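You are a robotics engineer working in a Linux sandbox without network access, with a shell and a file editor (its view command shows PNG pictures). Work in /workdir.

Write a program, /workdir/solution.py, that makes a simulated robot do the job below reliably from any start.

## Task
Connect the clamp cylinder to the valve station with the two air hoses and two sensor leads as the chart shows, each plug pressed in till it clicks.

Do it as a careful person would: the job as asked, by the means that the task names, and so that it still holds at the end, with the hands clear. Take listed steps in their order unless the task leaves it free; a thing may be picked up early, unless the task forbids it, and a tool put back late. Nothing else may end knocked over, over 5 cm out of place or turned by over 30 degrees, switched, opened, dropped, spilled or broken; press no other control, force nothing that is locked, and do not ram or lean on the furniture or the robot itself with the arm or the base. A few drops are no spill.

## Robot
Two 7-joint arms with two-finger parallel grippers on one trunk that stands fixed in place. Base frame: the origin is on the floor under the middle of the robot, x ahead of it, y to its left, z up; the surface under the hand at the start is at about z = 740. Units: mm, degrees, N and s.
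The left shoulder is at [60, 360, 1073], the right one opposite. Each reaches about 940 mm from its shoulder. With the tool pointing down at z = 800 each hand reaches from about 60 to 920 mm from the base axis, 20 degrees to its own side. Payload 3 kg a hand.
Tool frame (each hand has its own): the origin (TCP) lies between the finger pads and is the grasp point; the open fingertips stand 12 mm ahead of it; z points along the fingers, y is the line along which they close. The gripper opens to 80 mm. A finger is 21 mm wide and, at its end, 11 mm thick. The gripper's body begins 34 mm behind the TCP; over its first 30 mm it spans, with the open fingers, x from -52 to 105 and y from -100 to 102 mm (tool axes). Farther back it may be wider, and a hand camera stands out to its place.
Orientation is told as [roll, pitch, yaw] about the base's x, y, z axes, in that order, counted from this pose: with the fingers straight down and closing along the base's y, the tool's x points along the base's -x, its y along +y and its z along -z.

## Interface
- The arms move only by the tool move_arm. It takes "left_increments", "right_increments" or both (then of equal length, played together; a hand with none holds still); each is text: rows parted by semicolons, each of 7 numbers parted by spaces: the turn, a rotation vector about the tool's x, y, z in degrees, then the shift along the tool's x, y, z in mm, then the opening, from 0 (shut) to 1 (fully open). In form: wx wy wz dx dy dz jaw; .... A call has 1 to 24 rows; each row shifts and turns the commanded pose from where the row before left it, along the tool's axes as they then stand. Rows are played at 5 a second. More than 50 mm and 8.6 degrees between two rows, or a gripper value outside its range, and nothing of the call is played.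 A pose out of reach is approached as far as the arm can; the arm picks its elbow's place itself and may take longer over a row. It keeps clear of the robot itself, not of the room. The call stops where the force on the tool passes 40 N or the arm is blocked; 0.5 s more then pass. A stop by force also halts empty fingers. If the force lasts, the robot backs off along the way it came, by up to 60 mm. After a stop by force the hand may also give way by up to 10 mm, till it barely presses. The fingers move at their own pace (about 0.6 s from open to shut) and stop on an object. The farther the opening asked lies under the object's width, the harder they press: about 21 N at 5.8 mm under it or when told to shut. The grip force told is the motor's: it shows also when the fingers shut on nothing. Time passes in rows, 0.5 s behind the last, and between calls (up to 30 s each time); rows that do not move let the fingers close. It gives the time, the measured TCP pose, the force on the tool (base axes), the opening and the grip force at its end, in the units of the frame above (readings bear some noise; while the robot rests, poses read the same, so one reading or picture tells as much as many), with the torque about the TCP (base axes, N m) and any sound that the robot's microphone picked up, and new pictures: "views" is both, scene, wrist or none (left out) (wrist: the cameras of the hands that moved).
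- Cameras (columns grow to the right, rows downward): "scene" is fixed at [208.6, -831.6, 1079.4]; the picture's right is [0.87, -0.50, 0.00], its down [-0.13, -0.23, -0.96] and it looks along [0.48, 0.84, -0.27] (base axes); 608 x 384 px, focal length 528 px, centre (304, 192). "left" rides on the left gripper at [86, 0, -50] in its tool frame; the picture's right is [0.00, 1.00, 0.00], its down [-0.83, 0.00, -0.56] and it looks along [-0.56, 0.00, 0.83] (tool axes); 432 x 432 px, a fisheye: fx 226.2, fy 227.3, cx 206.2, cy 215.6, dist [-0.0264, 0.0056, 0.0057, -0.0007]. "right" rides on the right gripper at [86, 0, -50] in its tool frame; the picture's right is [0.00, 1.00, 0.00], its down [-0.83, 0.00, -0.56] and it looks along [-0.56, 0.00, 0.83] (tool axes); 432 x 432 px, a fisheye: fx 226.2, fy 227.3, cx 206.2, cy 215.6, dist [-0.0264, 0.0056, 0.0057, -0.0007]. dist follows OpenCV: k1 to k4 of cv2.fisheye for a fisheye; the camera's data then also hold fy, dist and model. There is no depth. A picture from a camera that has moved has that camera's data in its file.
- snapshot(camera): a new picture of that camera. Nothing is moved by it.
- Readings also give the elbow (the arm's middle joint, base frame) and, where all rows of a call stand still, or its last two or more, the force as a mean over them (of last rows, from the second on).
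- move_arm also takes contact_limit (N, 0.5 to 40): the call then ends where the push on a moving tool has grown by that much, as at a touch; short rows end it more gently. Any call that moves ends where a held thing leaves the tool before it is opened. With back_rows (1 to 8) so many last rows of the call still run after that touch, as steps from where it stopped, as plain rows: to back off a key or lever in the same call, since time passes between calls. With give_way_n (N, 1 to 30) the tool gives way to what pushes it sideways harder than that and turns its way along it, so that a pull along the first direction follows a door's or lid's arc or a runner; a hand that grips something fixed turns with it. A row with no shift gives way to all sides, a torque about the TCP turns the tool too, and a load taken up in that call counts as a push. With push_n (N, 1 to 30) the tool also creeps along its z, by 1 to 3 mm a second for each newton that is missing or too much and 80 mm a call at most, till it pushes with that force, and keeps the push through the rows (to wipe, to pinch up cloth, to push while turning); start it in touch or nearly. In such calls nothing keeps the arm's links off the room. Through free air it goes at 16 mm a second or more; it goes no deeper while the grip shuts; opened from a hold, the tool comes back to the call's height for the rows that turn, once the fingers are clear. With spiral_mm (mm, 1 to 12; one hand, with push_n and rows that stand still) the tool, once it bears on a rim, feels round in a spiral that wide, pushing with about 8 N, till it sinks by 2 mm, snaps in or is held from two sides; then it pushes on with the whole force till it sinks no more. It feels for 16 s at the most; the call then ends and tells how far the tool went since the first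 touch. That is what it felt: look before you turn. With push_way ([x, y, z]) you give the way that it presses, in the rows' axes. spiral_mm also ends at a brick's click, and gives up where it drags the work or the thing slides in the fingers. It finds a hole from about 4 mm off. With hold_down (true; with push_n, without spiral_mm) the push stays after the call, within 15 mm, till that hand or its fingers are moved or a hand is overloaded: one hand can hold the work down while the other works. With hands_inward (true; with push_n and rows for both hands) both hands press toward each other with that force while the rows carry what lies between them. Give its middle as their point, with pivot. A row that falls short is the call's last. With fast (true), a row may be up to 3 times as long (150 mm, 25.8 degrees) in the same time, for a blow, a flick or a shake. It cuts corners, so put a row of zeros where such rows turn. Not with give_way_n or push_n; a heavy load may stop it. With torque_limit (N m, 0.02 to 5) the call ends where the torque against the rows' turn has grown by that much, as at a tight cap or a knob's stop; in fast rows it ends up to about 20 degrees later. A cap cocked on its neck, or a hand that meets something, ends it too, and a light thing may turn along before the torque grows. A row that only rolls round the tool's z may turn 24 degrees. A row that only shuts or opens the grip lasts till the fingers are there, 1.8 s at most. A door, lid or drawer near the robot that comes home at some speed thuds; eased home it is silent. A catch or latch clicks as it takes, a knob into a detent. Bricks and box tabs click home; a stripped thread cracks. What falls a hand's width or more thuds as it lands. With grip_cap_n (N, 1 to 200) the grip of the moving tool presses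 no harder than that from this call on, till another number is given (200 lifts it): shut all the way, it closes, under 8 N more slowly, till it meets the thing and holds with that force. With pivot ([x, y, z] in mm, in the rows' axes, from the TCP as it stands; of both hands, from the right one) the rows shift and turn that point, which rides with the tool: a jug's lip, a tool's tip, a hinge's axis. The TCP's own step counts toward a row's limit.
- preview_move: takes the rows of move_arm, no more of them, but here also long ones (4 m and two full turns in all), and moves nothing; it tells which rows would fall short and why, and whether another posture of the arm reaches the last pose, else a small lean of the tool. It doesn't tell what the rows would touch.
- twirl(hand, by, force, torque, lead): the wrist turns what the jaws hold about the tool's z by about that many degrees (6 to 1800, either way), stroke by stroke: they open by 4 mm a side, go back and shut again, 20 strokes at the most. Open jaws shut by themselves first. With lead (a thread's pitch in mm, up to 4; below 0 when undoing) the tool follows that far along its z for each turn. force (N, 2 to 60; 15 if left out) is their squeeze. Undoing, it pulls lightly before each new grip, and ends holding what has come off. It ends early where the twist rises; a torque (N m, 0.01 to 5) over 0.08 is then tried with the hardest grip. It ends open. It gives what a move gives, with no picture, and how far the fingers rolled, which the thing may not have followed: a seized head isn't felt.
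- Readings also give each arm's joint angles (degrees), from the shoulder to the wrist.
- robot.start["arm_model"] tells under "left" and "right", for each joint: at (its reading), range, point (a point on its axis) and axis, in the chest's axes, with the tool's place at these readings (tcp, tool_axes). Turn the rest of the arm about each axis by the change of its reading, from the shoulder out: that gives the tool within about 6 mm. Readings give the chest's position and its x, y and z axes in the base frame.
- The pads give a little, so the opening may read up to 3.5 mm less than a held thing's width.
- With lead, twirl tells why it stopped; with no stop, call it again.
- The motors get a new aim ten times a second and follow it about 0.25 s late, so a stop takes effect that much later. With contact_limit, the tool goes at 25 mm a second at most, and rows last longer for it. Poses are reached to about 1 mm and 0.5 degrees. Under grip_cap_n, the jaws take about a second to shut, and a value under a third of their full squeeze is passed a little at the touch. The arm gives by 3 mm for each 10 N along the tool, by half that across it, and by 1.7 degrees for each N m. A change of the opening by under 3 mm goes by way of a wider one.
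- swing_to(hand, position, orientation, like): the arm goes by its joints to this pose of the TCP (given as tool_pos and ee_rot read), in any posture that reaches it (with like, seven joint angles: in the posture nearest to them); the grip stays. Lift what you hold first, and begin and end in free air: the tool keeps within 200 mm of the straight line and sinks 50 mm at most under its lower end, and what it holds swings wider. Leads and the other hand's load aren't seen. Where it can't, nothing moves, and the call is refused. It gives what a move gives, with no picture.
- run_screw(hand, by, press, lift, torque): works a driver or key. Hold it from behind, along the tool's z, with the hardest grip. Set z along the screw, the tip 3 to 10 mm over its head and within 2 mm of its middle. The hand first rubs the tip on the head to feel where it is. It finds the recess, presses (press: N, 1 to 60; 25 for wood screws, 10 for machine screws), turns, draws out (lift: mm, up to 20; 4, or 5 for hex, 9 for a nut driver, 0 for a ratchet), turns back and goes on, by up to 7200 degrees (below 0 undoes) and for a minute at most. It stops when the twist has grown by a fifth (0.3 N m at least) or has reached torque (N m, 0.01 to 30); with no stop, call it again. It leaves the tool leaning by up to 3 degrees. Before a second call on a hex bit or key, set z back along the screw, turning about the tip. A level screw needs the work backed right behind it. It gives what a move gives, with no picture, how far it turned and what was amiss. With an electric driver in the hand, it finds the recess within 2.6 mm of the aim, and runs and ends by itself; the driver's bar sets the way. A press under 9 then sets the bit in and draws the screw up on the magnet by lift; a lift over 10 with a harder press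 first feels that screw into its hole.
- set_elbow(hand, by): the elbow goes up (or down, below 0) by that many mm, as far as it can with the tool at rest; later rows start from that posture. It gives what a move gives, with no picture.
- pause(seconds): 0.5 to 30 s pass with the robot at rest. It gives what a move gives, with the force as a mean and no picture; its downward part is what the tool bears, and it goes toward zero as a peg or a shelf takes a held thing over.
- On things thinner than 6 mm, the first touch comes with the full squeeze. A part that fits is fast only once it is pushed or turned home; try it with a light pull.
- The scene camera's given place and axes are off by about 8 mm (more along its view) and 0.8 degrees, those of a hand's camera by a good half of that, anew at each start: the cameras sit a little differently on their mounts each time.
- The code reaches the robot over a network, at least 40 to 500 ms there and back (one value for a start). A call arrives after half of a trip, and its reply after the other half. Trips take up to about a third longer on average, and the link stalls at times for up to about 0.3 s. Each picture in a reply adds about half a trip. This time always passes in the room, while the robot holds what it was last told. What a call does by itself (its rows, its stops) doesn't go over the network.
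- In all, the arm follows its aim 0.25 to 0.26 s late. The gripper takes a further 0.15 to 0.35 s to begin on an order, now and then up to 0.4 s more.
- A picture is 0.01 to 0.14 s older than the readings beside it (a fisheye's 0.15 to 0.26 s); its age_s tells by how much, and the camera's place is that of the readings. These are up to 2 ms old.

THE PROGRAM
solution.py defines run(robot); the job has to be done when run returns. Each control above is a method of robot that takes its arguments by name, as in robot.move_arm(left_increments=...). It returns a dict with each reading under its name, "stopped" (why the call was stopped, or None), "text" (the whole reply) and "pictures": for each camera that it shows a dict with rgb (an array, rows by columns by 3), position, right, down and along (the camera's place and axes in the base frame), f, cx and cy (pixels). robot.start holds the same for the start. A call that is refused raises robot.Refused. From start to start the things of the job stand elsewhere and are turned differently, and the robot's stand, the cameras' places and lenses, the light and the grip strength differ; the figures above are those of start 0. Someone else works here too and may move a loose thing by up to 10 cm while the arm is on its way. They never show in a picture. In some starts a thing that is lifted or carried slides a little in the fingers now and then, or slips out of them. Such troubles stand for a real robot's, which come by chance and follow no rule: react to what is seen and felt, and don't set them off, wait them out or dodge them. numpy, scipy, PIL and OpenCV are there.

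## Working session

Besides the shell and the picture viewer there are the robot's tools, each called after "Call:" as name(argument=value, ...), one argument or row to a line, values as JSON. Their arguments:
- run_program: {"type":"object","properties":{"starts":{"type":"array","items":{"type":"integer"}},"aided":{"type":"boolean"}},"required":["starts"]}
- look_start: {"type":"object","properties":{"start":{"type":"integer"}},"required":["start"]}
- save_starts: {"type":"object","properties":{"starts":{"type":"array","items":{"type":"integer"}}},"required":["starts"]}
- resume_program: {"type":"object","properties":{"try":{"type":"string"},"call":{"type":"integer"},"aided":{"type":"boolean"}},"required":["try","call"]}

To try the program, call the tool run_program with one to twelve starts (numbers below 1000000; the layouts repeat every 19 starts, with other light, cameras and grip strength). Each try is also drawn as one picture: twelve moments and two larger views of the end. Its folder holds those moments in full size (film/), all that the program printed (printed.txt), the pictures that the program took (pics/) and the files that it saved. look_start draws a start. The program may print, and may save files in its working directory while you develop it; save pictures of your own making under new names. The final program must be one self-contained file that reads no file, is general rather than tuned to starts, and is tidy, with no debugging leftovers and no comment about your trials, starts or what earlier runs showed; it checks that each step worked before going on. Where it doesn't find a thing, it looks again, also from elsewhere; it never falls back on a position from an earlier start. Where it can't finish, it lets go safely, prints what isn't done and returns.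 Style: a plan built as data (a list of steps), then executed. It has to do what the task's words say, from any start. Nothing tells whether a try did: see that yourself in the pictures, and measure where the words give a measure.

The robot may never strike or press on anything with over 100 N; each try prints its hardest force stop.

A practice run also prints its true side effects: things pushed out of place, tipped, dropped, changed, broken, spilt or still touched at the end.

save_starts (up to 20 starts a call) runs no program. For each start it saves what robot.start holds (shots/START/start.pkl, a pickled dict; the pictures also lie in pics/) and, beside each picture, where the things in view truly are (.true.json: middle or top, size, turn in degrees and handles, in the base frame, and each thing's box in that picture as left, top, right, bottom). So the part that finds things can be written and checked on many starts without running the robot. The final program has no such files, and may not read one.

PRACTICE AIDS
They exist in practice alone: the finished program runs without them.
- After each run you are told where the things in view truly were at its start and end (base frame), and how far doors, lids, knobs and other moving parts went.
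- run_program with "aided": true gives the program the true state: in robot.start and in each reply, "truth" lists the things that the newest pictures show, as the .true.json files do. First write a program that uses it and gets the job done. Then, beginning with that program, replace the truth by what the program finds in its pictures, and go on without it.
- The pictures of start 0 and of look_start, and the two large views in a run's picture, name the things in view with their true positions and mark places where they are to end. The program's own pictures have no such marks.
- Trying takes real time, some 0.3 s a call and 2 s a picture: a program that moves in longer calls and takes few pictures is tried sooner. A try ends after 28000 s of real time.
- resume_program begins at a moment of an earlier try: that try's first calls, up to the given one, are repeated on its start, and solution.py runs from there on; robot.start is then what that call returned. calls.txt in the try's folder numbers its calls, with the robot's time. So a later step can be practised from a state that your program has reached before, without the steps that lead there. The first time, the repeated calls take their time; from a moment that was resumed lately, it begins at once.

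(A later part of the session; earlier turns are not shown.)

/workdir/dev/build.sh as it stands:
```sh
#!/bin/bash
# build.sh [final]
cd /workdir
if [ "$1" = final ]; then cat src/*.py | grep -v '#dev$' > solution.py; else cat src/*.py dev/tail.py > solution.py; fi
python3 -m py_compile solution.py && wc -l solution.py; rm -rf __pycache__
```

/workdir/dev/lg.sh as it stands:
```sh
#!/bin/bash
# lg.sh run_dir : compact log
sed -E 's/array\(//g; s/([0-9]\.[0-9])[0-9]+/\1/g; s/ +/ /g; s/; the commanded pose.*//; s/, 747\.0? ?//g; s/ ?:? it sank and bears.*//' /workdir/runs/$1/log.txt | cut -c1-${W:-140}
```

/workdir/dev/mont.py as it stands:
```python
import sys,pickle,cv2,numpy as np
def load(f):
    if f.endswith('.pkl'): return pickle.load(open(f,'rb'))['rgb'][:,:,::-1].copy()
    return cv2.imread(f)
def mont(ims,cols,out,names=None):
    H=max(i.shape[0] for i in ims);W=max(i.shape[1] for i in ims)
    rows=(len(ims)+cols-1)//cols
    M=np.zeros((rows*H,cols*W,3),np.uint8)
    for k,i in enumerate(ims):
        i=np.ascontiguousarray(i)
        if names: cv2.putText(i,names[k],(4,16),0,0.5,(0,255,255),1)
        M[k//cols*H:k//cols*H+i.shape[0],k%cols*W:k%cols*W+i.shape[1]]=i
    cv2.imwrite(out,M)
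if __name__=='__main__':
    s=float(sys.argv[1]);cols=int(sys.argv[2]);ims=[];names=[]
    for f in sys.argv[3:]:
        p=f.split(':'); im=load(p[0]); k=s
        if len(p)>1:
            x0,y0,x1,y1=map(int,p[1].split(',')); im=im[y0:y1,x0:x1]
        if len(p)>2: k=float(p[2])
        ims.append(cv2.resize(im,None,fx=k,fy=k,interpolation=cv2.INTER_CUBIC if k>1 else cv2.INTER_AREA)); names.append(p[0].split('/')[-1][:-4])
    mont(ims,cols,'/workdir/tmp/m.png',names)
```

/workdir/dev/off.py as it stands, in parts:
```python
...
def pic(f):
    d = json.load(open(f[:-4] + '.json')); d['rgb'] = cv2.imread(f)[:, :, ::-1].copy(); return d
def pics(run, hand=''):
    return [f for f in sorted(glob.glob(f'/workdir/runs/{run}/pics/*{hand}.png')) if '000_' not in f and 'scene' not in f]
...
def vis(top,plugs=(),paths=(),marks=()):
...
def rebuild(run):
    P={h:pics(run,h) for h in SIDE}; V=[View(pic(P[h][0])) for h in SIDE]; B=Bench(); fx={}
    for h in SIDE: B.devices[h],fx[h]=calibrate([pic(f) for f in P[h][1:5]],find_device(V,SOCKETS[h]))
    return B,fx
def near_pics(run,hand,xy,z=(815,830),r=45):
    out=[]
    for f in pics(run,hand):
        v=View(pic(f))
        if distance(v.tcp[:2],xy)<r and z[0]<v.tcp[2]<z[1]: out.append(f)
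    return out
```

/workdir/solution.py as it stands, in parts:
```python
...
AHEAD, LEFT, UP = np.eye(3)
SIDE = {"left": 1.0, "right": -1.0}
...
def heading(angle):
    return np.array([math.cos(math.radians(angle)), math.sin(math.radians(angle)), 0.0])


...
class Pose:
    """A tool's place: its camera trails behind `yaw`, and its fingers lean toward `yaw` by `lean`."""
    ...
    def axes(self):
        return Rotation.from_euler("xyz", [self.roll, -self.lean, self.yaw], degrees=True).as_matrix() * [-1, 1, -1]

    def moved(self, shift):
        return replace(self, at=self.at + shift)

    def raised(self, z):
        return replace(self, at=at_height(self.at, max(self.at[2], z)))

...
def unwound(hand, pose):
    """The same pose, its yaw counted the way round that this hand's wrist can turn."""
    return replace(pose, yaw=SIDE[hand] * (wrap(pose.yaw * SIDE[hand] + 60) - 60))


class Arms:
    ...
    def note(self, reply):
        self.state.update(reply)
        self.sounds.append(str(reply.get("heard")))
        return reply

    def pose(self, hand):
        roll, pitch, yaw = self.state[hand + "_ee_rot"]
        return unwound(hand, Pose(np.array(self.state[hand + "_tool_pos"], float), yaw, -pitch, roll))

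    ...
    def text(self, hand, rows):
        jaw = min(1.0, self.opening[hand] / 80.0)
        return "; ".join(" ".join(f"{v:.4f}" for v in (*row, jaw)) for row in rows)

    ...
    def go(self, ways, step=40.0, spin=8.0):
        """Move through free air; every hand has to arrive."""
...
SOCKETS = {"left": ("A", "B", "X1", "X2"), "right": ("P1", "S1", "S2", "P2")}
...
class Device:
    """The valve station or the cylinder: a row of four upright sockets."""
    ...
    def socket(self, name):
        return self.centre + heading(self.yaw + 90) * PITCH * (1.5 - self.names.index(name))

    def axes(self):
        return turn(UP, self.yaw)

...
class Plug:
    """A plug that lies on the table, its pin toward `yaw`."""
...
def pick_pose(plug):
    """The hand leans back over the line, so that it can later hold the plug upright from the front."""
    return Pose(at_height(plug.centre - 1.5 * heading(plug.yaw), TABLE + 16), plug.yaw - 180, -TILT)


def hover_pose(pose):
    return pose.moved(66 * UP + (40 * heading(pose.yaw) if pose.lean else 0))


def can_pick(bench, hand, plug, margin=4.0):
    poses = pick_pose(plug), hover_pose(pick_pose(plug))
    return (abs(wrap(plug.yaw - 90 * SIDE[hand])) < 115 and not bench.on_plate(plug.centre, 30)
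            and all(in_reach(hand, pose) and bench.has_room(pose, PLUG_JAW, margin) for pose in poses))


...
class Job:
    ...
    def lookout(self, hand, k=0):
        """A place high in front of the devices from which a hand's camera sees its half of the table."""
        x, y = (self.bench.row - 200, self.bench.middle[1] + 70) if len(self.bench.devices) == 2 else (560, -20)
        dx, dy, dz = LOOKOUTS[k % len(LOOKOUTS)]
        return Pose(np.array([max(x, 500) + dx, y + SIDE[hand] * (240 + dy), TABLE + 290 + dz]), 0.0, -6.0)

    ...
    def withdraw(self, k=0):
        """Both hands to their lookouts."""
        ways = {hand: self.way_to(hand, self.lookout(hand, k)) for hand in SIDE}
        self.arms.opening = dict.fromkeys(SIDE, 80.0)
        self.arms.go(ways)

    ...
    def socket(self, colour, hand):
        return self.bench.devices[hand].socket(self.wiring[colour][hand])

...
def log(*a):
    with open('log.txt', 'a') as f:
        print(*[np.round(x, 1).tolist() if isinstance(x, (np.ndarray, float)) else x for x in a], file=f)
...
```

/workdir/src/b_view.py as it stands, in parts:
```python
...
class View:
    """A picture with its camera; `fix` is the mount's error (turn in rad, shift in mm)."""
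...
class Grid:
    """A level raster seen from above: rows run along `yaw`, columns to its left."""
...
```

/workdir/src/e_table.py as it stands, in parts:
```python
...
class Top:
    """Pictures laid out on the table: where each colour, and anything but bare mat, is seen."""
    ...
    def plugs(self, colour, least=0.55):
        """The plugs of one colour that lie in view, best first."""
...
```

```bash
cd /workdir && for s in 20 21 22 23 24 25 26 27 28 29 30 31; do W=150 dev/lg.sh 009_start$s | awk -v s=$s '/^spy .* front/ && $9>2 {print s": "$0; n=5; next} n>0 {print "    "$0; n--}'; done
```

```text
22: spy left front true [-6.8, -0.2, 12.0] tilt 23 model [-5.4, 0.0, 7.6] w 12.9
    contact left [0.3, -0.7, 8.3]
    push [3.8, -0.5, 3.3] None 12.9
    pull False [-0.5, -0.3, 4.8]
22: spy left front true [-8.0, 0.1, 11.3] tilt 26 model [-5.4, 0.0, 7.6] w 12.9
    contact left [-0.3, 0.5, 6.8]
    push [8.7, -0.7, 1.3] None 12.9
    pull False [-0.5, -0.5, 4.0]
22: spy left front true [-9.4, 0.3, 9.8] tilt 41 model [-5.4, 0.0, 7.6] w 12.9
    contact left [-0.3, -0.9, 3.3]
    push [-8.9, -12.9, -8.0] None 12.9
    pull False [0.1, 0.3, 4.5]
22: spy left front true [-9.4, -0.3, 9.8] tilt 47 model [-5.4, 0.0, 7.6] w 12.9
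    contact left [0.0, -0.4, 2.1]
    push [-21.0, -3.7, -16.7] None 12.9
    pull False [1.0, 1.0, 5.0]
    TROUBLE 710.8 the black plug does not click into X2
    ===== connect black 1 742.6
22: spy right front true [-6.7, 0.2, 6.6] tilt 4 model [-5.8, 0.0, 6.8] w 12.9
    contact right [0.3, -0.3, 7.6]
    push [0.3, -0.1, 1.5] None 12.9
    pull True [0.0, 0.1, 0.0]
    push [0.1, 0.0, 1.4] None 12.9 
    pull True [0.0, 0.0, 0.0]
24: spy right front true [-5.5, -0.1, 7.6] tilt 3 model [-5.2, -0.0, 7.5] w 12.9
    contact right [-0.1, 0.2, 9.9]
    push [-0.7, -0.0, 0.9] snap 12.9
    pull True [0.0, -0.1, 0.1]
26: spy left front true [-5.4, -0.1, 7.2] tilt 5 model [-5.2, 0.0, 7.4] w 12.9
    contact left [1.0, -0.7, 4.9]
    push [-0.7, -0.3, -1.4] snap 12.9
    pull True [0.1, 0.0, 0.0]
    spy right front true [-4.7, -0.4, 6.7] tilt 0 model [-5.3, 0.0, 7.1] w 13.3
    contact right [-1.0, -0.6, 7.2]
30: spy left front true [-4.9, 0.5, 7.3] tilt 3 model [-5.6, -0.0, 7.2] w 12.7
    contact left [1.0, -0.2, 7.8]
    push [0.1, -0.1, -0.3] snap 12.7
    pull True [0.1, 0.0, 0.0]
    spy right front true [-5.2, -0.1, 7.1] tilt 0 model [-5.0, -0.0, 7.7] w 12.7
    contact right [0.9, 0.4, 7.0]
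31: spy right front true [-3.6, -0.6, 8.8] tilt 4 model [-5.0, -0.0, 7.3] w 13.0
    contact right [-0.1, -0.7, 10.6]
    push [0.2, -0.1, -0.1] snap 13.0
    pull True [0.1, 0.0, 0.0]
    ===== connect red 0 266.9
    plugs red [([ 671., -275.]), -94, 0.8), ([695., 245.]), 90, 0.8)]
```

```bash
cd /workdir && for s in 20 22 23 24 25 26 27 28 30 31; do W=130 dev/lg.sh 009_start$s | grep TROUBLE | sed "s/^/$s /"; done
```

```text
20 TROUBLE 217.2 the right hand fell short of its goal
20 TROUBLE 406.4 the right hand fell short of its goal
20 TROUBLE 496.1 the right hand fell short of its goal
20 TROUBLE 552.6 the right hand fell short of its goal
20 TROUBLE 610.0 the right hand fell short of its goal
20 TROUBLE 852.3 a move was stopped: stopped in row 20 (left hand): the arm was blocked (arm near the other arm)
22 TROUBLE 194.2 a move was stopped: stopped in row 20 (left hand): the arm was blocked (arm near the other arm)
22 TROUBLE 381.7 the blue plug does not lie free
22 TROUBLE 710.8 the black plug does not click into X2
22 TROUBLE 852.0 the right hand fell short of its goal
24 TROUBLE 102.5 a move was stopped: stopped in row 5 (right hand): the held thing left the tool
24 TROUBLE 146.2 a move was stopped: stopped in row 11 (left hand): the held thing left the tool
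24 TROUBLE 240.4 the right hand fell short of its goal
24 TROUBLE 350.2 a move was stopped: stopped in row 19 (left hand): the arm was blocked (arm near the other arm)
26 TROUBLE 111.2 the plug has slipped from the left hand
26 TROUBLE 188.0 the left hand fell short of its goal
26 TROUBLE 298.9 the red plug does not lie free
26 TROUBLE 571.0 a move was stopped: stopped in row 16 (left hand): the held thing left the tool
26 TROUBLE 791.8 the yellow plugs cannot be laid ready
27 TROUBLE 108.4 the left hand did not get hold
27 TROUBLE 535.9 the left hand fell short of its goal
27 TROUBLE 685.2 a move was stopped: stopped in row 17 (left hand): the held thing left the tool
28 TROUBLE 163.6 the right hand fell short of its goal
30 TROUBLE 517.7 the right hand fell short of its goal
30 TROUBLE 552.7 the black plug does not lie free
30 TROUBLE 707.2 the right hand fell short of its goal
31 TROUBLE 50.7 the sockets do not show clearly
31 TROUBLE 491.5 a move was stopped: stopped in row 13 (right hand): the held thing left the tool
31 TROUBLE 645.2 the black plug does not lie free
```

```bash
cd /workdir && W=170 dev/lg.sh 009_start22 | sed -n '/connect black 0/,/does not click/p' | head -40; cd dev; python3 - <<'EOF'
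from off import *
for f in pics('009_start22','left'):
    v=View(pic(f)); n=int(os.path.basename(f)[:3])
    if n>230: print(n,v.tcp.round(),v.tool[:,2].round(1),end=' | ')
EOF
```

```text
===== connect black 0 531.1
plugs black [([ 500., -157.]), -100, 0.8), ([470., 255.]), 98, 0.8)]
lies left 0.0 True
lies right 0.0 True
close left ([469.9, 256.4]), 98, 0.9)
lies left 0.0 True
grasp left -0.1 13.0
spy left picked true [-5.7, 0.2, 7.3] tilt 90 model [-5.4, 0.0, 7.6] w 13.0
close right ([ 502.0, -166.3]), -104, 0.9)
lies right 0.0 True
grasp right 0.0 12.7
spy right picked true [-4.4, 0.2, 8.3] tilt 90 model [-4.9, 0.0, 7.8] w 12.7
spy left front true [-6.8, -0.2, 12.0] tilt 23 model [-5.4, 0.0, 7.6] w 12.9
contact left [0.3, -0.7, 8.3]
push [3.8, -0.5, 3.3] None 12.9
pull False [-0.5, -0.3, 4.8]
spy left front true [-8.0, 0.1, 11.3] tilt 26 model [-5.4, 0.0, 7.6] w 12.9
contact left [-0.3, 0.5, 6.8]
push [8.7, -0.7, 1.3] None 12.9
pull False [-0.5, -0.5, 4.0]
spy left front true [-9.4, 0.3, 9.8] tilt 41 model [-5.4, 0.0, 7.6] w 12.9
contact left [-0.3, -0.9, 3.3]
push [-8.9, -12.9, -8.0] None 12.9
pull False [0.1, 0.3, 4.5]
spy left front true [-9.4, -0.3, 9.8] tilt 47 model [-5.4, 0.0, 7.6] w 12.9
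contact left [0.0, -0.4, 2.1]
push [-21.0, -3.7, -16.7] None 12.9
pull False [1.0, 1.0, 5.0]
TROUBLE 710.8 the black plug does not click into X2
240 [ 513.  270. 1030.] [-0.1 -0.  -1. ] | 244 [582. 293. 822.] [-0.   0.7 -0.7] | 250 [578. 332. 756.] [-0.1  0.7 -0.7] | 251 [578. 332. 756.] [-0.1  0.7 -0.7] | 270 [680. 126. 829.] [ 0.7  0.  -0.7] | 271 [680. 126. 829.] [ 0.7  0.  -0.7] | 294 [ 514.  271. 1031.] [-0.1 -0.  -1. ] | 298 [474. 215. 823.] [-0.1  0.7 -0.7] | 304 [470. 254. 756.] [-0.1  0.7 -0.7] | 305 [470. 254. 756.] [-0.1  0.7 -0.7] | 324 [679.  24. 831.] [ 0.7  0.  -0.7] | 325 [679.  24. 831.] [ 0.7  0.  -0.7] | 334 [679.  25. 829.] [ 0.7  0.  -0.7] | 335 [679.  25. 829.] [ 0.7  0.  -0.7] | 343 [680.  26. 828.] [ 0.7 -0.  -0.7] | 344 [680.  26. 828.] [ 0.7 -0.  -0.7] | 353 [680.  27. 830.] [ 0.7  0.  -0.7] | 354 [680.  27. 830.] [ 0.7  0.  -0.7] | 376 [ 514.  270. 1032.] [-0.1  0.  -1. ] | 380 [470. 207. 822.] [ 0.2  0.7 -0.7] | 386 [480. 248. 756.] [ 0.1  0.7 -0.7] | 387 [480. 248. 756.] [ 0.1  0.7 -0.7] | 405 [680.  25. 829.] [ 0.7  0.  -0.7] | 406 [680.  25. 829.] [ 0.7  0.  -0.7] | 432 [ 514.  272. 1030.] [-0.1  0.  -1. ] | 436 [522. 270. 822.] [ 0.2  0.7 -0.7] | 442 [530. 311. 756.] [ 0.2  0.7 -0.7] | 443 [530. 311. 756.] [ 0.2  0.7 -0.7] | 461 [681.  75. 830.] [ 0.7  0.  -0.7] | 462 [681.  75. 830.] [ 0.7  0.  -0.7] | 484 [ 514.  270. 1030.] [-0.1  0.  -1. ] | 
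```

```bash
cd /workdir && python3 - <<'EOF'
import cv2,numpy as np
fs=[304,324,334,353,386,405,270,461]
ims=[cv2.resize(cv2.imread(f'runs/009_start22/pics/{n}_left.png')[130:290,136:276],None,fx=2.5,fy=2.5,interpolation=cv2.INTER_CUBIC) for n in fs]
for im,n in zip(ims,fs): cv2.putText(im,str(n),(5,20),0,0.7,(0,0,255),2)
cv2.imwrite('tmp/m.png',np.vstack([np.hstack(ims[:4]),np.hstack(ims[4:])]))
EOF
```

```text
(no output)
```

View /workdir/tmp/m.png

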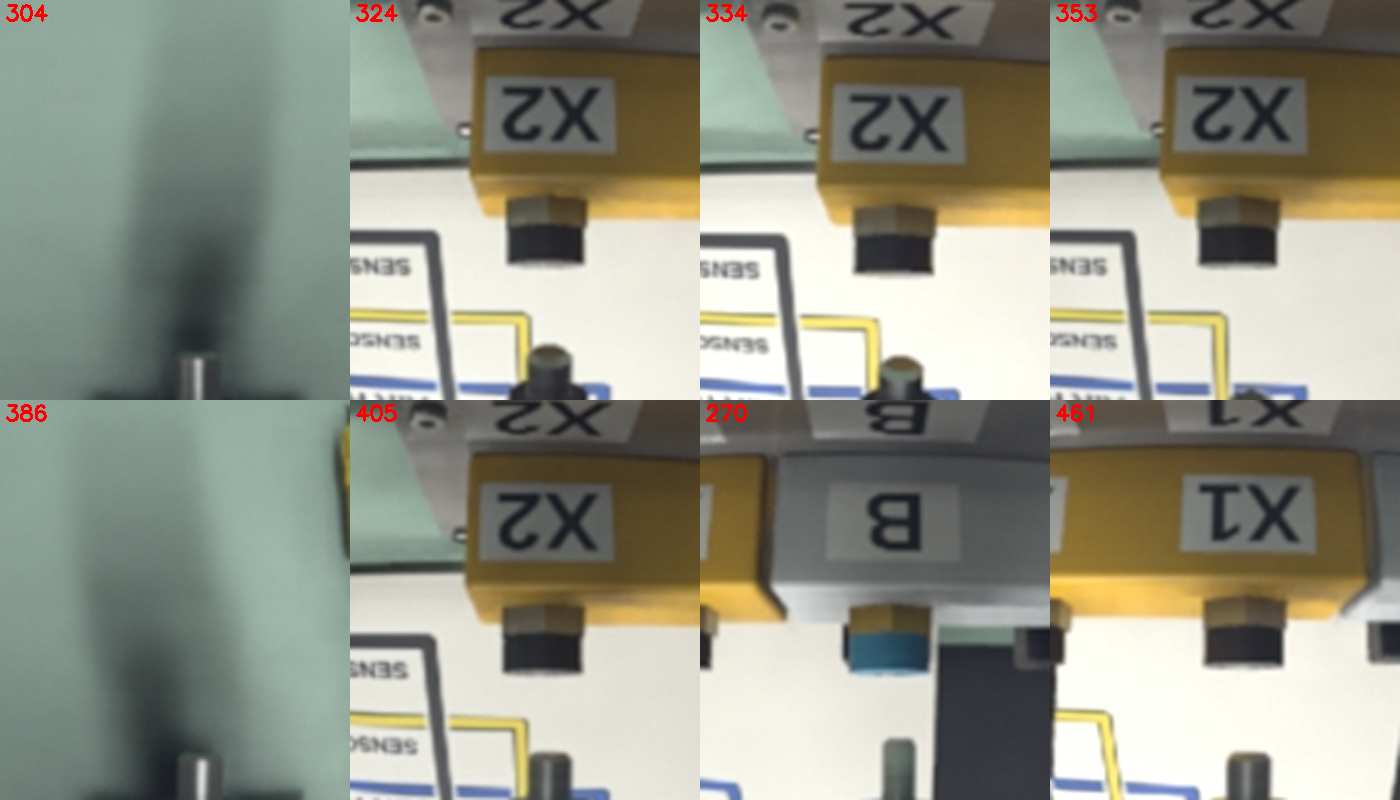

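```bash
cd /workdir && cat > dev/r2.py <<'EOF'


def run(robot):
    job = Job(robot); A = job.arms; rng = np.random.default_rng(1)
    NORMAL = [10, 0, 0, 120, 0, 60, 10]
    def J(h): return np.round(A.state[h + '_joint angles']).astype(int).tolist(), np.round(A.state[h + '_elbow']).astype(int).tolist(), A.state['time_s']
    def place(row, y):
        job.bench.devices = {'left': Device(SOCKETS['left'], (row, y, 790)), 'right': Device(SOCKETS['right'], (row, y - 280, 790))}
    def swing(h, p):
        A.note(robot.swing_to(hand=h, position=p.at.tolist(), orientation=[p.roll, -p.lean, p.yaw], like=NORMAL))
    place(665, 100)
    job.withdraw()
    for h in SIDE:
        log(h, 'lookout', J(h)); swing(h, job.lookout(h)); log(h, 'swung', J(h))
    first = True
    for h in SIDE:
        for n in range(40):
            row, y = rng.choice([665, 715, 765, 815]), rng.choice([-50, 0, 50, 100, 150]); place(row, y)
            while True:
                plug = Plug('red', np.array([rng.uniform(380, row - 30), y - 70 + SIDE[h] * rng.uniform(120, 420), 747]), SIDE[h] * (90 + rng.uniform(-60, 60)))
                if can_pick(job.bench, h, plug): break
            pp = pick_pose(plug); name = rng.choice(SOCKETS[h])
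            seat = Pose(job.bench.devices[h].socket(name) + (-9, 0, 15), 0, 45)
            lifted = Pose(pp.at + 75 * UP + 25 * heading(pp.yaw), pp.yaw)
            way = [hover_pose(pp).raised(910), hover_pose(pp), pp, lifted, lifted.raised(890), seat.moved(-70 * AHEAD).raised(890), seat.moved(24 * UP), seat]
            last, rows = A.pose(h), []
            for p in way:
                p = unwound(h, p); back = last.axes.T
                rows.append([*Rotation.from_matrix(back @ p.axes).as_rotvec(degrees=True), *(back @ (p.at - last.at))]); last = p
            try:
                r = robot.preview_move(**{h + '_increments': A.text(h, rows)})
                log('pre', h, row, y, name, plug.centre[:2].round(), round(plug.yaw), r['text'][:420] if not first else (list(r), r['text'])); first = False
            except robot.Refused as e: log('refused', str(e))
    for h, row, y, name, c, yaw in (('left', 665, 100, 'X2', (520, 250), 95), ('right', 665, 100, 'P1', (450, -200), -100), ('right', 665, 100, 'P2', (600, -300), -60), ('left', 665, 100, 'A', (420, 300), 130)):
        place(row, y); pp = pick_pose(Plug('red', np.array([*c, 747.]), yaw)).moved(60 * UP)
        seat = Pose(job.bench.devices[h].socket(name) + (-9, 0, 60), 0, 45)
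        try:
            for tag, p in (('hover', pp.moved(60 * UP)), ('pick', pp), ('lifted', Pose(pp.at + 75 * UP, pp.yaw)), ('ready', seat.moved(-70 * AHEAD).raised(890)), ('seat', seat), ('back', seat.moved(40 * UP - 110 * AHEAD))):
                A.go({h: [p]}); log(h, tag, J(h))
        except Trouble as t: log('T', str(t), J(h), A.state['text'][-300:])
        try: swing(h, job.lookout(h)); log(h, 'swung', J(h), A.state['text'][-200:])
        except robot.Refused as e: log('refused', str(e))
EOF
dev/build.sh && cat dev/r2.py >> solution.py
```

```text
1212 solution.py
```

Call:
run_program(
  starts=[21],
)

```text
start 21: the program ran to its end; ended at 117 s after 111 calls; force stops 0; side effects: none; picture: runs/012_start21/film.png
truly, at the start (base frame, mm): air hose middle [548.0, -61.0, 745.0]; hose plug middle [577.0, 198.0, 747.0], turned 8.0 degrees; hose plug middle [478.0, -311.0, 747.0], turned -26.0 degrees; air hose middle [466.0, -44.0, 746.0]; hose plug middle [423.0, 260.0, 747.0], turned 1.0 degrees; hose plug middle [595.0, -320.0, 747.0], turned -142.0 degrees; sensor lead middle [558.0, -77.0, 743.0]; sensor plug middle [507.0, 174.0, 747.0], turned -177.0 degrees; sensor plug middle [617.0, -324.0, 747.0], turned 30.0 degrees; sensor lead middle [481.0, 33.0, 743.0]; sensor plug middle [491.0, 243.0, 747.0], turned -6.0 degrees; sensor plug middle [469.0, -176.0, 747.0], turned 136.0 degrees; connection chart middle [850.0, -80.0, 873.0], turned -94.0 degrees
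truly, at the end (base frame, mm): air hose middle [548.0, -61.0, 745.0]; hose plug middle [577.0, 198.0, 747.0], turned 8.0 degrees; hose plug middle [478.0, -311.0, 747.0], turned -26.0 degrees; air hose middle [466.0, -44.0, 746.0]; hose plug middle [423.0, 260.0, 747.0], turned 1.0 degrees; hose plug middle [595.0, -320.0, 747.0], turned -142.0 degrees; sensor lead middle [558.0, -77.0, 743.0]; sensor plug middle [507.0, 174.0, 747.0], turned -177.0 degrees; sensor plug middle [617.0, -324.0, 747.0], turned 30.0 degrees; sensor lead middle [481.0, 33.0, 743.0]; sensor plug middle [491.0, 243.0, 747.0], turned -6.0 degrees; sensor plug middle [469.0, -176.0, 747.0], turned 136.0 degrees; connection chart middle [850.0, -80.0, 873.0], turned -94.0 degrees
```

```bash
cd /workdir && grep -v '^pre' runs/012_start21/log.txt | cut -c1-330 | head -90; grep '^pre' runs/012_start21/log.txt | cut -c1-400 | head -6;  grep '^pre' runs/012_start21/log.txt | cut -d']' -f2 | cut -d' ' -f3- | sed -E 's/[0-9.]+/N/g' | cut -c1-200 | sort | uniq -c | sort -rn | head
```

```text
left lookout ([14, -11, -2, 136, 1, 61, 11], [80, 358, 1400], 1.8)
left swung ([8, -11, 3, 136, 2, 61, 10], [80, 351, 1398], 3.1)
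right lookout ([9, -8, 9, 133, 3, 61, 16], [92, -343, 1395], 3.1)
right swung ([9, -8, 9, 133, 3, 61, 16], [93, -344, 1396], 4.4)
left hover ([19, 20, 7, 125, -42, 70, -30], [230, 290, 1343], 41.6)
left pick ([20, 28, 6, 124, -45, 65, -26], [264, 278, 1315], 43.2)
left lifted ([-1, 5, 14, 143, -3, 31, -70], [168, 341, 1383], 45.9)
left ready ([91, 46, -47, 124, 66, -8, -6], [114, 94, 1254], 49.9)
left seat ([77, 54, -40, 111, 63, -7, -6], [178, 86, 1210], 51.6)
left back ([97, 43, -48, 130, 67, -10, -4], [85, 98, 1265], 53.5)
left swung ([10, -11, 1, 136, 2, 60, 10], [81, 355, 1400], 57.1) s: [9.2, -8.4, 8.8, 133.4, 3.4, 60.7, 16.2]
right_elbow: [92.7, -344.3, 1395.7]
chest position: [-0.2, 0.3, 1073.0]
chest axes: [[1.0, 0.0001, 0.0001], [-0.0001, 1.0, -0.0001], [-0.0001, 0.0001, 1.0]]
right hover ([25, 17, 10, 130, -34, 73, -23], [208, -278, 1351], 61.1)
right pick ([25, 25, 9, 128, -37, 68, -18], [243, -262, 1327], 62.8)
right lifted ([11, -2, 11, 152, 1, 30, -59], [127, -330, 1391], 65.3)
right ready ([41, 29, 1, 130, 64, -33, -27], [227, -207, 1309], 69.1)
right seat ([44, 40, -8, 118, 58, -26, -23], [262, -183, 1262], 70.8)
right back ([57, 26, -13, 139, 58, -31, -14], [192, -195, 1323], 72.7)
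right swung ([16, -8, 2, 134, 2, 61, 17], [91, -349, 1399], 76.0)  angles: [16.3, -8.5, 1.9, 133.5, 2.3, 60.6, 16.9]
right_elbow: [91.4, -348.8, 1398.6]
chest position: [-0.1, 0.1, 1073.0]
chest axes: [[1.0, -0.0001, 0.0], [0.0001, 1.0, -0.0001], [0.0, 0.0001, 1.0]]
right hover ([18, 18, -3, 130, -71, 45, -46], [227, -309, 1348], 80.5)
right pick ([19, 27, -4, 127, -76, 43, -38], [264, -296, 1319], 82.2)
right lifted ([-12, 16, 18, 128, -8, 37, -108], [224, -368, 1353], 84.7)
right ready ([73, 28, -55, 129, 165, 7, -134], [179, -200, 1329], 89.7)
right seat ([65, 44, -48, 117, 148, 10, -109], [225, -150, 1263], 91.5)
right back ([96, 38, -70, 140, 149, 14, -105], [117, -136, 1304], 93.5)
right swung ([15, -8, 3, 134, 3, 60, 16], [95, -348, 1399], 98.2) t_joint angles: [15.2, -8.4, 2.8, 133.5, 2.9, 60.5, 16.5]
right_elbow: [94.6, -347.8, 1398.9]
chest position: [-0.1, 0.2, 1073.0]
chest axes: [[1.0, 0.0, 0.0], [0.0, 1.0, -0.0001], [0.0, 0.0001, 1.0]]
left hover ([15, 13, 5, 135, -22, 75, -15], [204, 314, 1361], 101.1)
left pick ([15, 21, 4, 134, -24, 67, -12], [242, 302, 1339], 102.7)
left lifted ([10, -10, 0, 162, -1, 28, -40], [83, 358, 1400], 105.2)
left ready ([82, 36, -55, 122, 165, 1, -122], [161, 149, 1301], 108.9)
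left seat ([70, 48, -46, 110, 144, 4, -97], [208, 126, 1242], 110.7)
left back ([102, 45, -66, 133, 143, 8, -87], [82, 100, 1274], 112.5)
left swung ([10, -11, 1, 136, 2, 60, 10], [76, 355, 1400], 116.9) .0
right_joint angles: [15.2, -8.4, 2.8, 133.5, 2.9, 60.5, 16.4]
right_elbow: [94.6, -347.8, 1398.9]
chest position: [-0.2, 0.1, 1073.0]
chest axes: [[1.0, 0.0, 0.0], [0.0, 1.0, 0.0], [0.0, 0.0, 1.0]]
pre left 715 50 B [475.0, 227.0] 129 (['stopped', 'text', 'every row is in reach', 'pictures'], 'every row is in reach')
pre left 715 100 X1 [388.0, 376.0] 95 every row is in reach
pre left 815 0 X1 [434.0, 171.0] 54 every row is in reach
pre left 715 -50 X2 [466.0, 146.0] 148 left hand would fall short: row 6, 7, 8 (row 6: the arm would meet the other arm; short by 64.0 mm and 12.0 degrees; another posture of the arm reaches the last pose)
pre left 765 150 X1 [637.0, 362.0] 63 every row is in reach
pre left 665 0 X2 [512.0, 85.0] 105 left hand would fall short: row 1, 2, 3, 4 (row 1: the arm would meet the other arm; short by 35.0 mm and 11.0 degrees; another posture of the arm reaches the last pose)
     75 every row is in reach
      1 right hand would fall short: row N, N, N (row N: the arm would meet the other arm; short by N mm and N degrees; another posture of the arm reaches the last pose)
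      1 left hand would fall short: row N, N, N, N (row N: the arm would meet the other arm; short by N mm and N degrees; another posture of the arm reaches the last pose)
      1 left hand would fall short: row N, N, N (row N: the arm would meet the other arm; short by N mm and N degrees; another posture of the arm reaches the last pose)
      1 left hand would fall short: row N (row N: the arm would meet the other arm; short by N mm and N degrees; another posture of the arm reaches the last pose)
      1 (['stopped', 'text', 'every row is in reach', 'pictures'
```

```bash
cd /workdir && for s in 20 22 24 26 27 28 30; do W=90 dev/lg.sh 009_start$s | grep -B1 'TROUBLE.*fell short' | grep -v '^--' | paste - - | sed "s/^/$s /"; done;  grep 'would fall' runs/012_start21/log.txt | cut -c1-130
```

```text
20 pull True [0.0, 0.1, 0.0]	TROUBLE 217.2 the right hand fell short of its goal
20 spy left picked true [-5.1, 0.2, 7.9] tilt 90 model [-5.5, -0.0, 7.5] w 13.1	TROUBLE 406.4 the right hand fell short of its goal
20 spy left picked true [-6.1, -0.0, 6.8] tilt 90 model [-5.2, -0.0, 7.7] w 13.2	TROUBLE 496.1 the right hand fell short of its goal
20 spy left picked true [-5.2, -0.3, 7.7] tilt 91 model [-5.0, -0.0, 7.9] w 12.8	TROUBLE 552.6 the right hand fell short of its goal
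20 spy left picked true [-4.5, 0.0, 6.7] tilt 90 model [-5.7, 0.0, 6.9] w 13.4	TROUBLE 610.0 the right hand fell short of its goal
22 pull True [0.0, 0.0, 0.0]	TROUBLE 852.0 the right hand fell short of its goal
24 pull True [0.0, 0.0, 0.1]	TROUBLE 240.4 the right hand fell short of its goal
26 pull True [0.0, 0.0, 0.1]	TROUBLE 188.0 the left hand fell short of its goal
27 pull True [0.1, 0.0, 0.1]	TROUBLE 535.9 the left hand fell short of its goal
28 pull True [0.0, 0.0, 0.0]	TROUBLE 163.6 the right hand fell short of its goal
30 spy left picked true [-5.5, -0.1, 7.1] tilt 90 model [-5.2, -0.0, 7.4] w 13.0	TROUBLE 517.7 the right hand fell short of its goal
30 pull True [0.1, 0.0, 0.0]	TROUBLE 707.2 the right hand fell short of its goal
pre left 715 -50 X2 [466.0, 146.0] 148 left hand would fall short: row 6, 7, 8 (row 6: the arm would meet the other arm; short by 
pre left 665 0 X2 [512.0, 85.0] 105 left hand would fall short: row 1, 2, 3, 4 (row 1: the arm would meet the other arm; short by 
pre left 815 0 X2 [780.0, 277.0] 73 left hand would fall short: row 6 (row 6: the arm would meet the other arm; short by 5.0 mm an
pre right 665 150 P1 [473.0, -58.0] -107 right hand would fall short: row 1, 2, 3 (row 1: the arm would meet the other arm; short 
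```

```bash
cd /workdir && for s in 20 21 22 23 24 25 26 27 28 29 30 31; do W=110 dev/lg.sh 009_start$s | grep -E '^(contact|push|pull)' | tr '\n' ' ' | sed 's/contact/\ncontact/g' | grep -v '^$' | sed "s/^/$s /" ; echo; done | grep -v '^$' > tmp/ins.txt; wc -l tmp/ins.txt; grep -vE '^[0-9]+ contact \w+ \[[^]]*\] push \[[^]]*\] snap [0-9.]+ +pull True \[[^]]*\] *$' tmp/ins.txt | cut -c1-250; echo; head -12 tmp/ins.txt; W=150 dev/lg.sh 009_start27 | sed -n 1,22p
```

```text
90 tmp/ins.txt
22 contact left [0.3, -0.7, 8.3] push [3.8, -0.5, 3.3] None 12.9 pull False [-0.5, -0.3, 4.8] 
22 contact left [-0.3, 0.5, 6.8] push [8.7, -0.7, 1.3] None 12.9 pull False [-0.5, -0.5, 4.0] 
22 contact left [-0.3, -0.9, 3.3] push [-8.9, -12.9, -8.0] None 12.9 pull False [0.1, 0.3, 4.5] 
22 contact left [0.0, -0.4, 2.1] push [-21.0, -3.7, -16.7] None 12.9 pull False [1.0, 1.0, 5.0] 
22 contact right [0.3, -0.3, 7.6] push [0.3, -0.1, 1.5] None 12.9 pull True [0.0, 0.1, 0.0] push [0.1, 0.0, 1.4] None 12.9  pull True [0.0, 0.0, 0.0] 
23 contact right [-1.2, -0.4, 10.3] push [0.7, 0.3, -0.4] snap 12.9 : the force on the tool passed its limit at 40 N (t pull True [0.0, 0.0, 0.0] 
23 contact right [0.1, 0.6, 5.8] push [-0.4, 0.5, -0.7] None 13.2 pull True [0.0, 0.0, 0.1] push [-0.6, 0.5, -0.8] snap 13.3  pull True [0.1, 0.0, 0.1] 
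24 contact right [-0.2, -0.6, 8.5] push [-0.8, -0.1, -0.0] snap 12.9 : the force on the tool passed its limit at 40 N (t pull True [0.0, 0.0, 0.0] 
26 contact left [0.3, -0.6, 8.9] push [-0.7, -0.3, -0.3] None 13.2 pull True [0.0, 0.0, 0.0] push [-1.0, -0.3, -0.6] None 13.2  pull True [0.0, 0.0, 0.1] 
27 contact left [0.7, 0.5, 8.2] push [1.9, 0.3, 1.6] None 13.4 pull True [0.0, 0.0, 0.0] push [1.5, 0.2, -0.3] snap 13.5  pull True [0.1, 0.0, 0.1] 
28 contact right [-0.3, -0.4, 9.5] push [0.6, 0.5, -1.0] snap 13.3 : the force on the tool passed its limit at 40 N (t pull True [0.0, 0.0, 0.0] 
30 contact right [0.9, 0.4, 7.0] push [1.3, 0.5, -0.5] snap 12.7 : the force on the tool passed its limit at 40 N (t pull True [0.0, 0.0, 0.0] 
30 contact right [1.5, 0.2, 7.9] push [1.5, 0.2, 0.1] None 12.8 pull True [0.0, 0.0, 0.0] push [1.2, 0.1, -0.1] snap 12.8  pull True [0.1, 0.0, 0.0] 

20 contact left [0.8, -0.4, 8.7] push [0.6, -0.4, -1.8] snap 13.3 pull True [0.0, -0.1, 0.1] 
20 contact right [0.4, -0.4, 10.0] push [-0.7, -0.1, -0.9] snap 13.2 pull True [0.0, 0.1, 0.0] 
20 contact left [0.7, -0.5, 8.9] push [0.4, -0.5, -1.0] snap 13.3 pull True [0.0, 0.0, 0.0] 
20 contact right [0.3, -0.3, 9.4] push [-0.4, 0.0, -1.2] snap 13.3 pull True [0.1, 0.0, 0.0] 
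20 contact left [0.3, -0.4, 6.7] push [-0.5, 0.0, -2.1] snap 12.9 pull True [0.0, 0.0, 0.0] 
20 contact right [0.5, -0.5, 6.9] push [0.3, -0.2, -0.4] snap 13.2 pull True [0.0, 0.0, 0.0] 
20 contact left [0.3, -0.8, 6.1] push [-0.2, -0.5, -2.0] snap 13.2 pull True [0.0, 0.0, 0.0] 
20 contact right [0.5, 0.0, 7.9] push [-0.1, 0.1, -0.5] snap 13.4 pull True [0.1, 0.0, 0.0] 
21 contact left [0.9, -0.6, 8.1] push [0.4, -0.6, -1.4] snap 13.0 pull True [0.0, 0.0, 0.1] 
21 contact right [0.7, 0.3, 7.7] push [0.5, 0.4, -2.4] snap 13.4 pull True [0.0, 0.0, 0.0] 
21 contact left [0.4, -0.3, 7.1] push [0.2, -0.2, -1.8] snap 12.9 pull True [0.1, 0.0, 0.0] 
22 contact left [-1.3, -0.5, 10.8] push [0.2, -0.1, -1.4] snap 12.9 pull True [0.0, 0.0, 0.0] 
===== find the valve station and the cylinder 0 0.0
===== measure the valve station's sockets 0 2.8
left [664.7, 149.3, 790.0] -0.0 [-4.3, 1.4, 3.5]
===== measure the cylinder's sockets 0 23.9
right [664.7, -129.4, 789.7] -0.3 [0.4, 0.2, 5.9]
===== read the chart 0 47.0
===== see which lines lie on top 0 52.8
crossing red blue [580.8, 127.1] 6.7 0.0
crossing blue red [580.8, 127.1] 0.0 6.7
===== connect red 0 57.2
plugs red [([ 577., -184.]), -98, 0.9), ([583., 334.]), 88, 0.8)]
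lies left 0.0 True
lies right 0.0 False
shift right 0 -5 5 [576.7, -184.1] -98 -> [466.7, -174.1] -112
close right ([ 577.7, -182.5 ]), -100, 0.9)
grasp right -1.0 13.1
plugs red [([ 462., -173.]), -112, 0.9), ([583., 328.]), 90, 0.8)]
lies left 0.0 True
lies right 0.0 True
close left ([583.3, 328.7 ]), 86, 1.0)
lies left 0.0 True
grasp left 6.6 0.0
```

```bash
cd /workdir && python3 -c "
import json
T=json.load(open('shots/3/pics/000_scene.true.json')); print(T.keys()); print(T['things'][:3]); print({k:v for k,v in T.items() if k!='things'})"; cat dev/e6.py | tail -40; tail -30 runs/007_start0/printed.txt | cut -c1-260; W=130 dev/lg.sh 009_start26 | grep -B6 -A3 'push.*None'
```

```text
dict_keys(['time_s', 'things'])
[{'name': 'air hose', 'centre': [655.0, 41.0, 745.0], 'corners': [[669.0, 280.0, 747.0], [669.0, 280.0, 747.0], [614.0, -195.0, 748.0], [614.0, -195.0, 748.0]], 'top_z': 749.0, 'box': [278, 193, 381, 285]}, {'name': 'hose plug', 'centre': [670.0, 302.0, 747.0], 'size': [14.0, 14.0, 46.0], 'yaw': -4.0, 'tilt': 90, 'foot_top_z': [738.0, 756.0], 'box': [271, 187, 281, 196]}, {'name': 'hose plug', 'centre': [608.0, -216.0, 747.0], 'size': [14.0, 14.0, 46.0], 'yaw': 169.0, 'tilt': 88, 'foot_top_z': [737.0, 757.0], 'box': [377, 283, 393, 303]}]
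{'time_s': 0.0}
        ps = top.plugs(plug.colour); log('close', [(p.centre, round(p.yaw), round(p.score, 2), round(top.crowding(p.centre, p.yaw, 9.5, 23))) for p in ps])
        return ps[0]
    def grasp(s, h, plug, lean):
        a = s.a
        def att(p): return ((wrap((p.yaw - 180) * SIDE[h] + 60) - 60) * SIDE[h], -lean)
        s.travel(h, plug.centre - heading(plug.yaw) * (30 if lean else 0) + UP * 75, att(plug), opening=21)
        plug = s.refine(h, plug); s.att[h] = att(plug); R = attitude(*s.att[h])
        g = plug.centre - heading(plug.yaw) * 1.5
        a.move(h, (g + UP * 45, R), (g + UP * 22, R), step=15)
        r = a.move(h, (g + UP * 2, R), step=2.5, contact_limit=3); log('touch', a.pose(h)[0] - g, r[h + '_force'])
        a.jaw(h, 0); p, R = a.pose(h); log('grip', a.width(h), a.state[h + '_grip_force'], p - g)
        a.look(h)
        return R.T @ (plug.centre - p), R.T @ heading(plug.yaw)
    def relay(s, h, col, to, yaw):
        a = s.a; plug = s.find(h, col); s.grasp(h, plug, 0)
        p, R = a.pose(h)
        s.travel(h, [*to, p[2] + 1.5], ((wrap((yaw - 180) * SIDE[h] + 60) - 60) * SIDE[h], 0), high=p[2] + 25, step=15, spin=5)
        a.jaw(h, 24); a.look(h); s.home(h)
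    def connect(s, h, col, name):
        a = s.a; log('=====', col, name)
        plug = s.find(h, col); off, ax = s.grasp(h, plug, 45)
        off[1] = 0; d = s.dev[h]; S = d.socket(name); R = attitude(d.yaw, 45)
        seat = S + UP * 13.5 - R @ off
        s.travel(h, seat + UP * 45, (d.yaw, 45), high=925, step=25, spin=6); log('over', a.width(h), a.state[h + '_force'])
        a.move(h, (seat + UP * 20, R), step=10); a.rest(); a.look(h); log('near', a.pose(h)[0] - seat)
        r = a.move(h, (seat - UP * 2, R), step=1.5, contact_limit=3); log('contact', a.pose(h)[0] - seat, r[h + '_force'], r.get('heard'))
        r = a.play({h: [[0.0] * 6] * 5}, push_n=20, spiral_mm=5, push_way=list(R.T @ -UP))
        log('push', a.pose(h)[0] - seat, r[h + '_ee_rot'], r.get(h + '_mean force'), r.get('heard'), r['stopped'][:70])
        p, R = a.pose(h)
        r = a.move(h, (p + UP * 3, R), step=0.4, contact_limit=4); log('pull', a.pose(h)[0] - p, r[h + '_force'], r.get('heard'), bool(r['stopped']))
        a.jaw(h, 24); s.plugged[name] = col
        a.move(h, (p - heading(d.yaw) * 25 + UP * 25, R), step=12); a.look(h)
        s.home(h); a.robot.snapshot(camera='scene')

def run(robot):
    j = Job(robot); j.setup()
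    j.relay('left', 'red', (640, 110), 65)
    for col, l, r in (('blue', 'B', 'P2'), ('red', 'A', 'P1'), ('yellow', 'X1', 'S2'), ('black', 'X2', 'S1')):
        j.connect('left', col, l); j.connect('right', col, r)
    j.survey('left'); j.survey('right')
Traceback (most recent call last):
  File "solution.py", line 557, in run
    j.connect('left', col, l); j.connect('right', col, r)
    ~~~~~~~~~^^^^^^^^^^^^^^^^
  File "solution.py", line 539, in connect
    plug = s.find(h, col); off, ax = s.grasp(h, plug, 45)
                                     ~~~~~~~^^^^^^^^^^^^^
  File "solution.py", line 525, in grasp
    plug = s.refine(h, plug); s.att[h] = att(plug); R = attitude(*s.att[h])
  File "solution.py", line 520, in refine
    return ps[0]
           ~~^^^
IndexError: list index out of range
close right ([ 664.7, -291.9]), -96, 1.1)
lies right 0.0 True
grasp right -0.2 13.2
spy right picked true [-3.5, 0.2, 9.4] tilt 90 model [-4.9, 0.0, 8.0] w 13.2
spy left front true [-4.8, -0.3, 8.1] tilt 1 model [-5.8, 0.0, 6.8] w 13.2
contact left [0.3, -0.6, 8.9]
push [-0.7, -0.3, -0.3] None 13.2
pull True [0.0, 0.0, 0.0]
push [-1.0, -0.3, -0.6] None 13.2 
pull True [0.0, 0.0, 0.1]
TROUBLE 188.0 the left hand fell short of its goal
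===== connect blue 2 208.9
```

```bash
cd /workdir && W=130 dev/lg.sh 009_start26 | sed -n '/TROUBLE 571/,/TROUBLE 791/p' | grep -v '^lies'; W=130 dev/lg.sh 009_start26 | sed -n '/TROUBLE 791/,$p' | head -12;  ls runs/009_start26/top*; for s in 22 26 30 31; do W=130 dev/lg.sh 009_start$s | grep -B8 'not lie free' | grep -v spy; done
```

```text
TROUBLE 571.0 a move was stopped: stopped in row 16 (left hand): the held thing left the tool
===== connect yellow 1 593.0
plugs yellow [([685., 195.]), 132, 1.0), ([ 529., -184.]), -88, 0.9)]
shift left 0 0 0 [684.6, 195.3] 132 -> [664.6, 205.3] 91
close left ([685.9, 195.9]), 128, 1.0)
grasp left -0.4 13.3
plugs yellow [([665., 211.]), 120, 0.9), ([ 528., -185.]), -88, 0.9)]
shift left 0 0 0 [664.6, 211.3] 120 -> [654.6, 211.3] 92
close left ([665.7, 210.5]), 118, 1.1)
grasp left 0.6 12.9
plugs yellow [([655., 216.]), 123, 1.0), ([ 525., -187.]), -94, 0.9)]
shift left 0 0 0 [654.6, 216.4] 123 -> [654.6, 216.4] 92
close left ([656.0, 216.2]), 122, 1.0)
grasp left -0.7 13.0
plugs yellow [([653., 220.]), 118, 1.0), ([ 525., -187.]), -94, 0.9)]
shift left 0 0 0 [652.6, 220.0] 118 -> [652.6, 220.0] 93
close left ([654.2, 219.5]), 116, 1.1)
grasp left -0.2 13.0
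plugs yellow [([652., 224.]), 118, 1.0), ([ 525., -187.]), -96, 0.9)]
shift left 0 0 0 [651.6, 224.4] 118 -> [651.6, 224.4] 93
close left ([652.9, 223.6]), 116, 1.0)
grasp left -0.1 13.2
plugs yellow [([651., 228.]), 118, 0.9), ([ 525., -187.]), -98, 0.9)]
shift left 0 0 0 [650.9, 227.7] 118 -> [650.9, 227.7] 93
close left ([652.0, 226.8]), 116, 1.1)
grasp left -0.1 13.0
plugs yellow [([649., 231.]), 118, 0.9), ([ 523., -188.]), -104, 0.9)]
shift left 0 0 0 [649.3, 230.7] 118 -> [649.3, 230.7] 93
close left ([650.9, 229.5]), 116, 1.1)
grasp left 0.8 13.3
TROUBLE 791.8 the yellow plugs cannot be laid ready
TROUBLE 791.8 the yellow plugs cannot be laid ready
===== connect yellow 2 797.9
plugs yellow [([648., 233.]), 116, 0.9), ([ 523., -189.]), -104, 0.9)]
lies left 0.0 True
lies right 0.0 True
close left ([647.4, 236.3]), 114, 1.1)
lies left 0.0 True
grasp left -0.1 13.0
spy left picked true [-5.4, 0.3, 7.2] tilt 90 model [-5.2, 0.0, 7.4] w 13.0
close right ([ 523.7, -188.4]), -102, 1.1)
lies right 0.0 True
grasp right -0.2 13.3
runs/009_start26/top_01_sort.png
runs/009_start26/top_02_blue.png
runs/009_start26/top_03_blue.png
runs/009_start26/top_04_blue.png
runs/009_start26/top_05_blue.png
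runs/009_start26/top_06_red.png
runs/009_start26/top_07_red.png
runs/009_start26/top_08_red.png
runs/009_start26/top_09_red.png
runs/009_start26/top_10_black.png
runs/009_start26/top_11_yellow.png
runs/009_start26/top_12_yellow.png
runs/009_start26/top_13_yellow.png
runs/009_start26/top_14_yellow.png
runs/009_start26/top_15_yellow.png
runs/009_start26/top_16_yellow.png
runs/009_start26/top_17_yellow.png
runs/009_start26/top_18_yellow.png
runs/009_start26/top_19_yellow.png
shift right 0 0 0 [662.2, -331.7] -84 -> [562.2, -331.7] -96
close right ([ 662.2, -328.6]), -90, 0.9)
grasp right -1.0 13.1
plugs blue [([ 562., -333.]), -96, 0.9), ([579., 281.]), 98, 0.9)]
lies left 0.0 True
lies right 0.0 True
close left ([579.0, 281.8]), 100, 1.1)
lies left 0.0 False
TROUBLE 381.7 the blue plug does not lie free
lies right 3.0 False
shift right 110 -4 214 [774.6, -205.6] -53 -> [674.6, -225.6] -79
grasp right -0.1 5.0
plugs red [([635., 297.]), 96, 0.9), ([ 685., -222.]), -84, 0.7)]
lies left 0.0 True
lies right 0.0 True
close left ([634.7, 298.6]), 96, 1.0)
lies left 35.3 True
TROUBLE 298.9 the red plug does not lie free
TROUBLE 517.7 the right hand fell short of its goal
===== connect black 1 539.6
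plugs black [([572., 175.]), 95, 0.8), ([ 507., -222.]), -110, 0.8)]
lies left 0.0 True
lies right 0.0 True
close left ([571.0, 180.4]), 90, 0.6)
lies left 57.0 True
TROUBLE 552.7 the black plug does not lie free
lies left 0.0 True
lies right 0.0 True
close left ([554.2, 196.0]), 106, 0.8)
lies left 0.0 True
grasp left -0.2 13.1
close right ([ 599.4, -189.8]), -118, 0.9)
lies right 0.0 False
TROUBLE 645.2 the black plug does not lie free
```

```bash
cd /workdir/dev && cat > t10.py <<'EOF'
from off import *
ims=[]
for run,h,c,p in (('009_start26','left','red',(634.7,298.6)),('009_start30','left','black',(571,180.4)),('009_start27','left','red',(583.3,328.7))):
    B,fx=rebuild(run)
    f=near_pics(run,h,(p[0],p[1]-40),r=16)[0]; v=View(pic(f),fx[h],21.)
    top=Top([v],Grid((*p,747),(80,80),0.5),B); pl=top.plugs(c)
    cl=cv2.cvtColor((top.clutter[::-1,::-1]*255).astype(np.uint8),cv2.COLOR_GRAY2BGR)
    ims.append(np.hstack([cv2.resize(cv2.imread(f),(321,321)),vis(top,pl),cl])); print(f)
cv2.imwrite('../tmp/m.png',np.vstack(ims))
EOF
python3 t10.py
```

```text
/workdir/runs/009_start26/pics/199_left.png
/workdir/runs/009_start30/pics/268_left.png
/workdir/runs/009_start27/pics/073_left.png
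```

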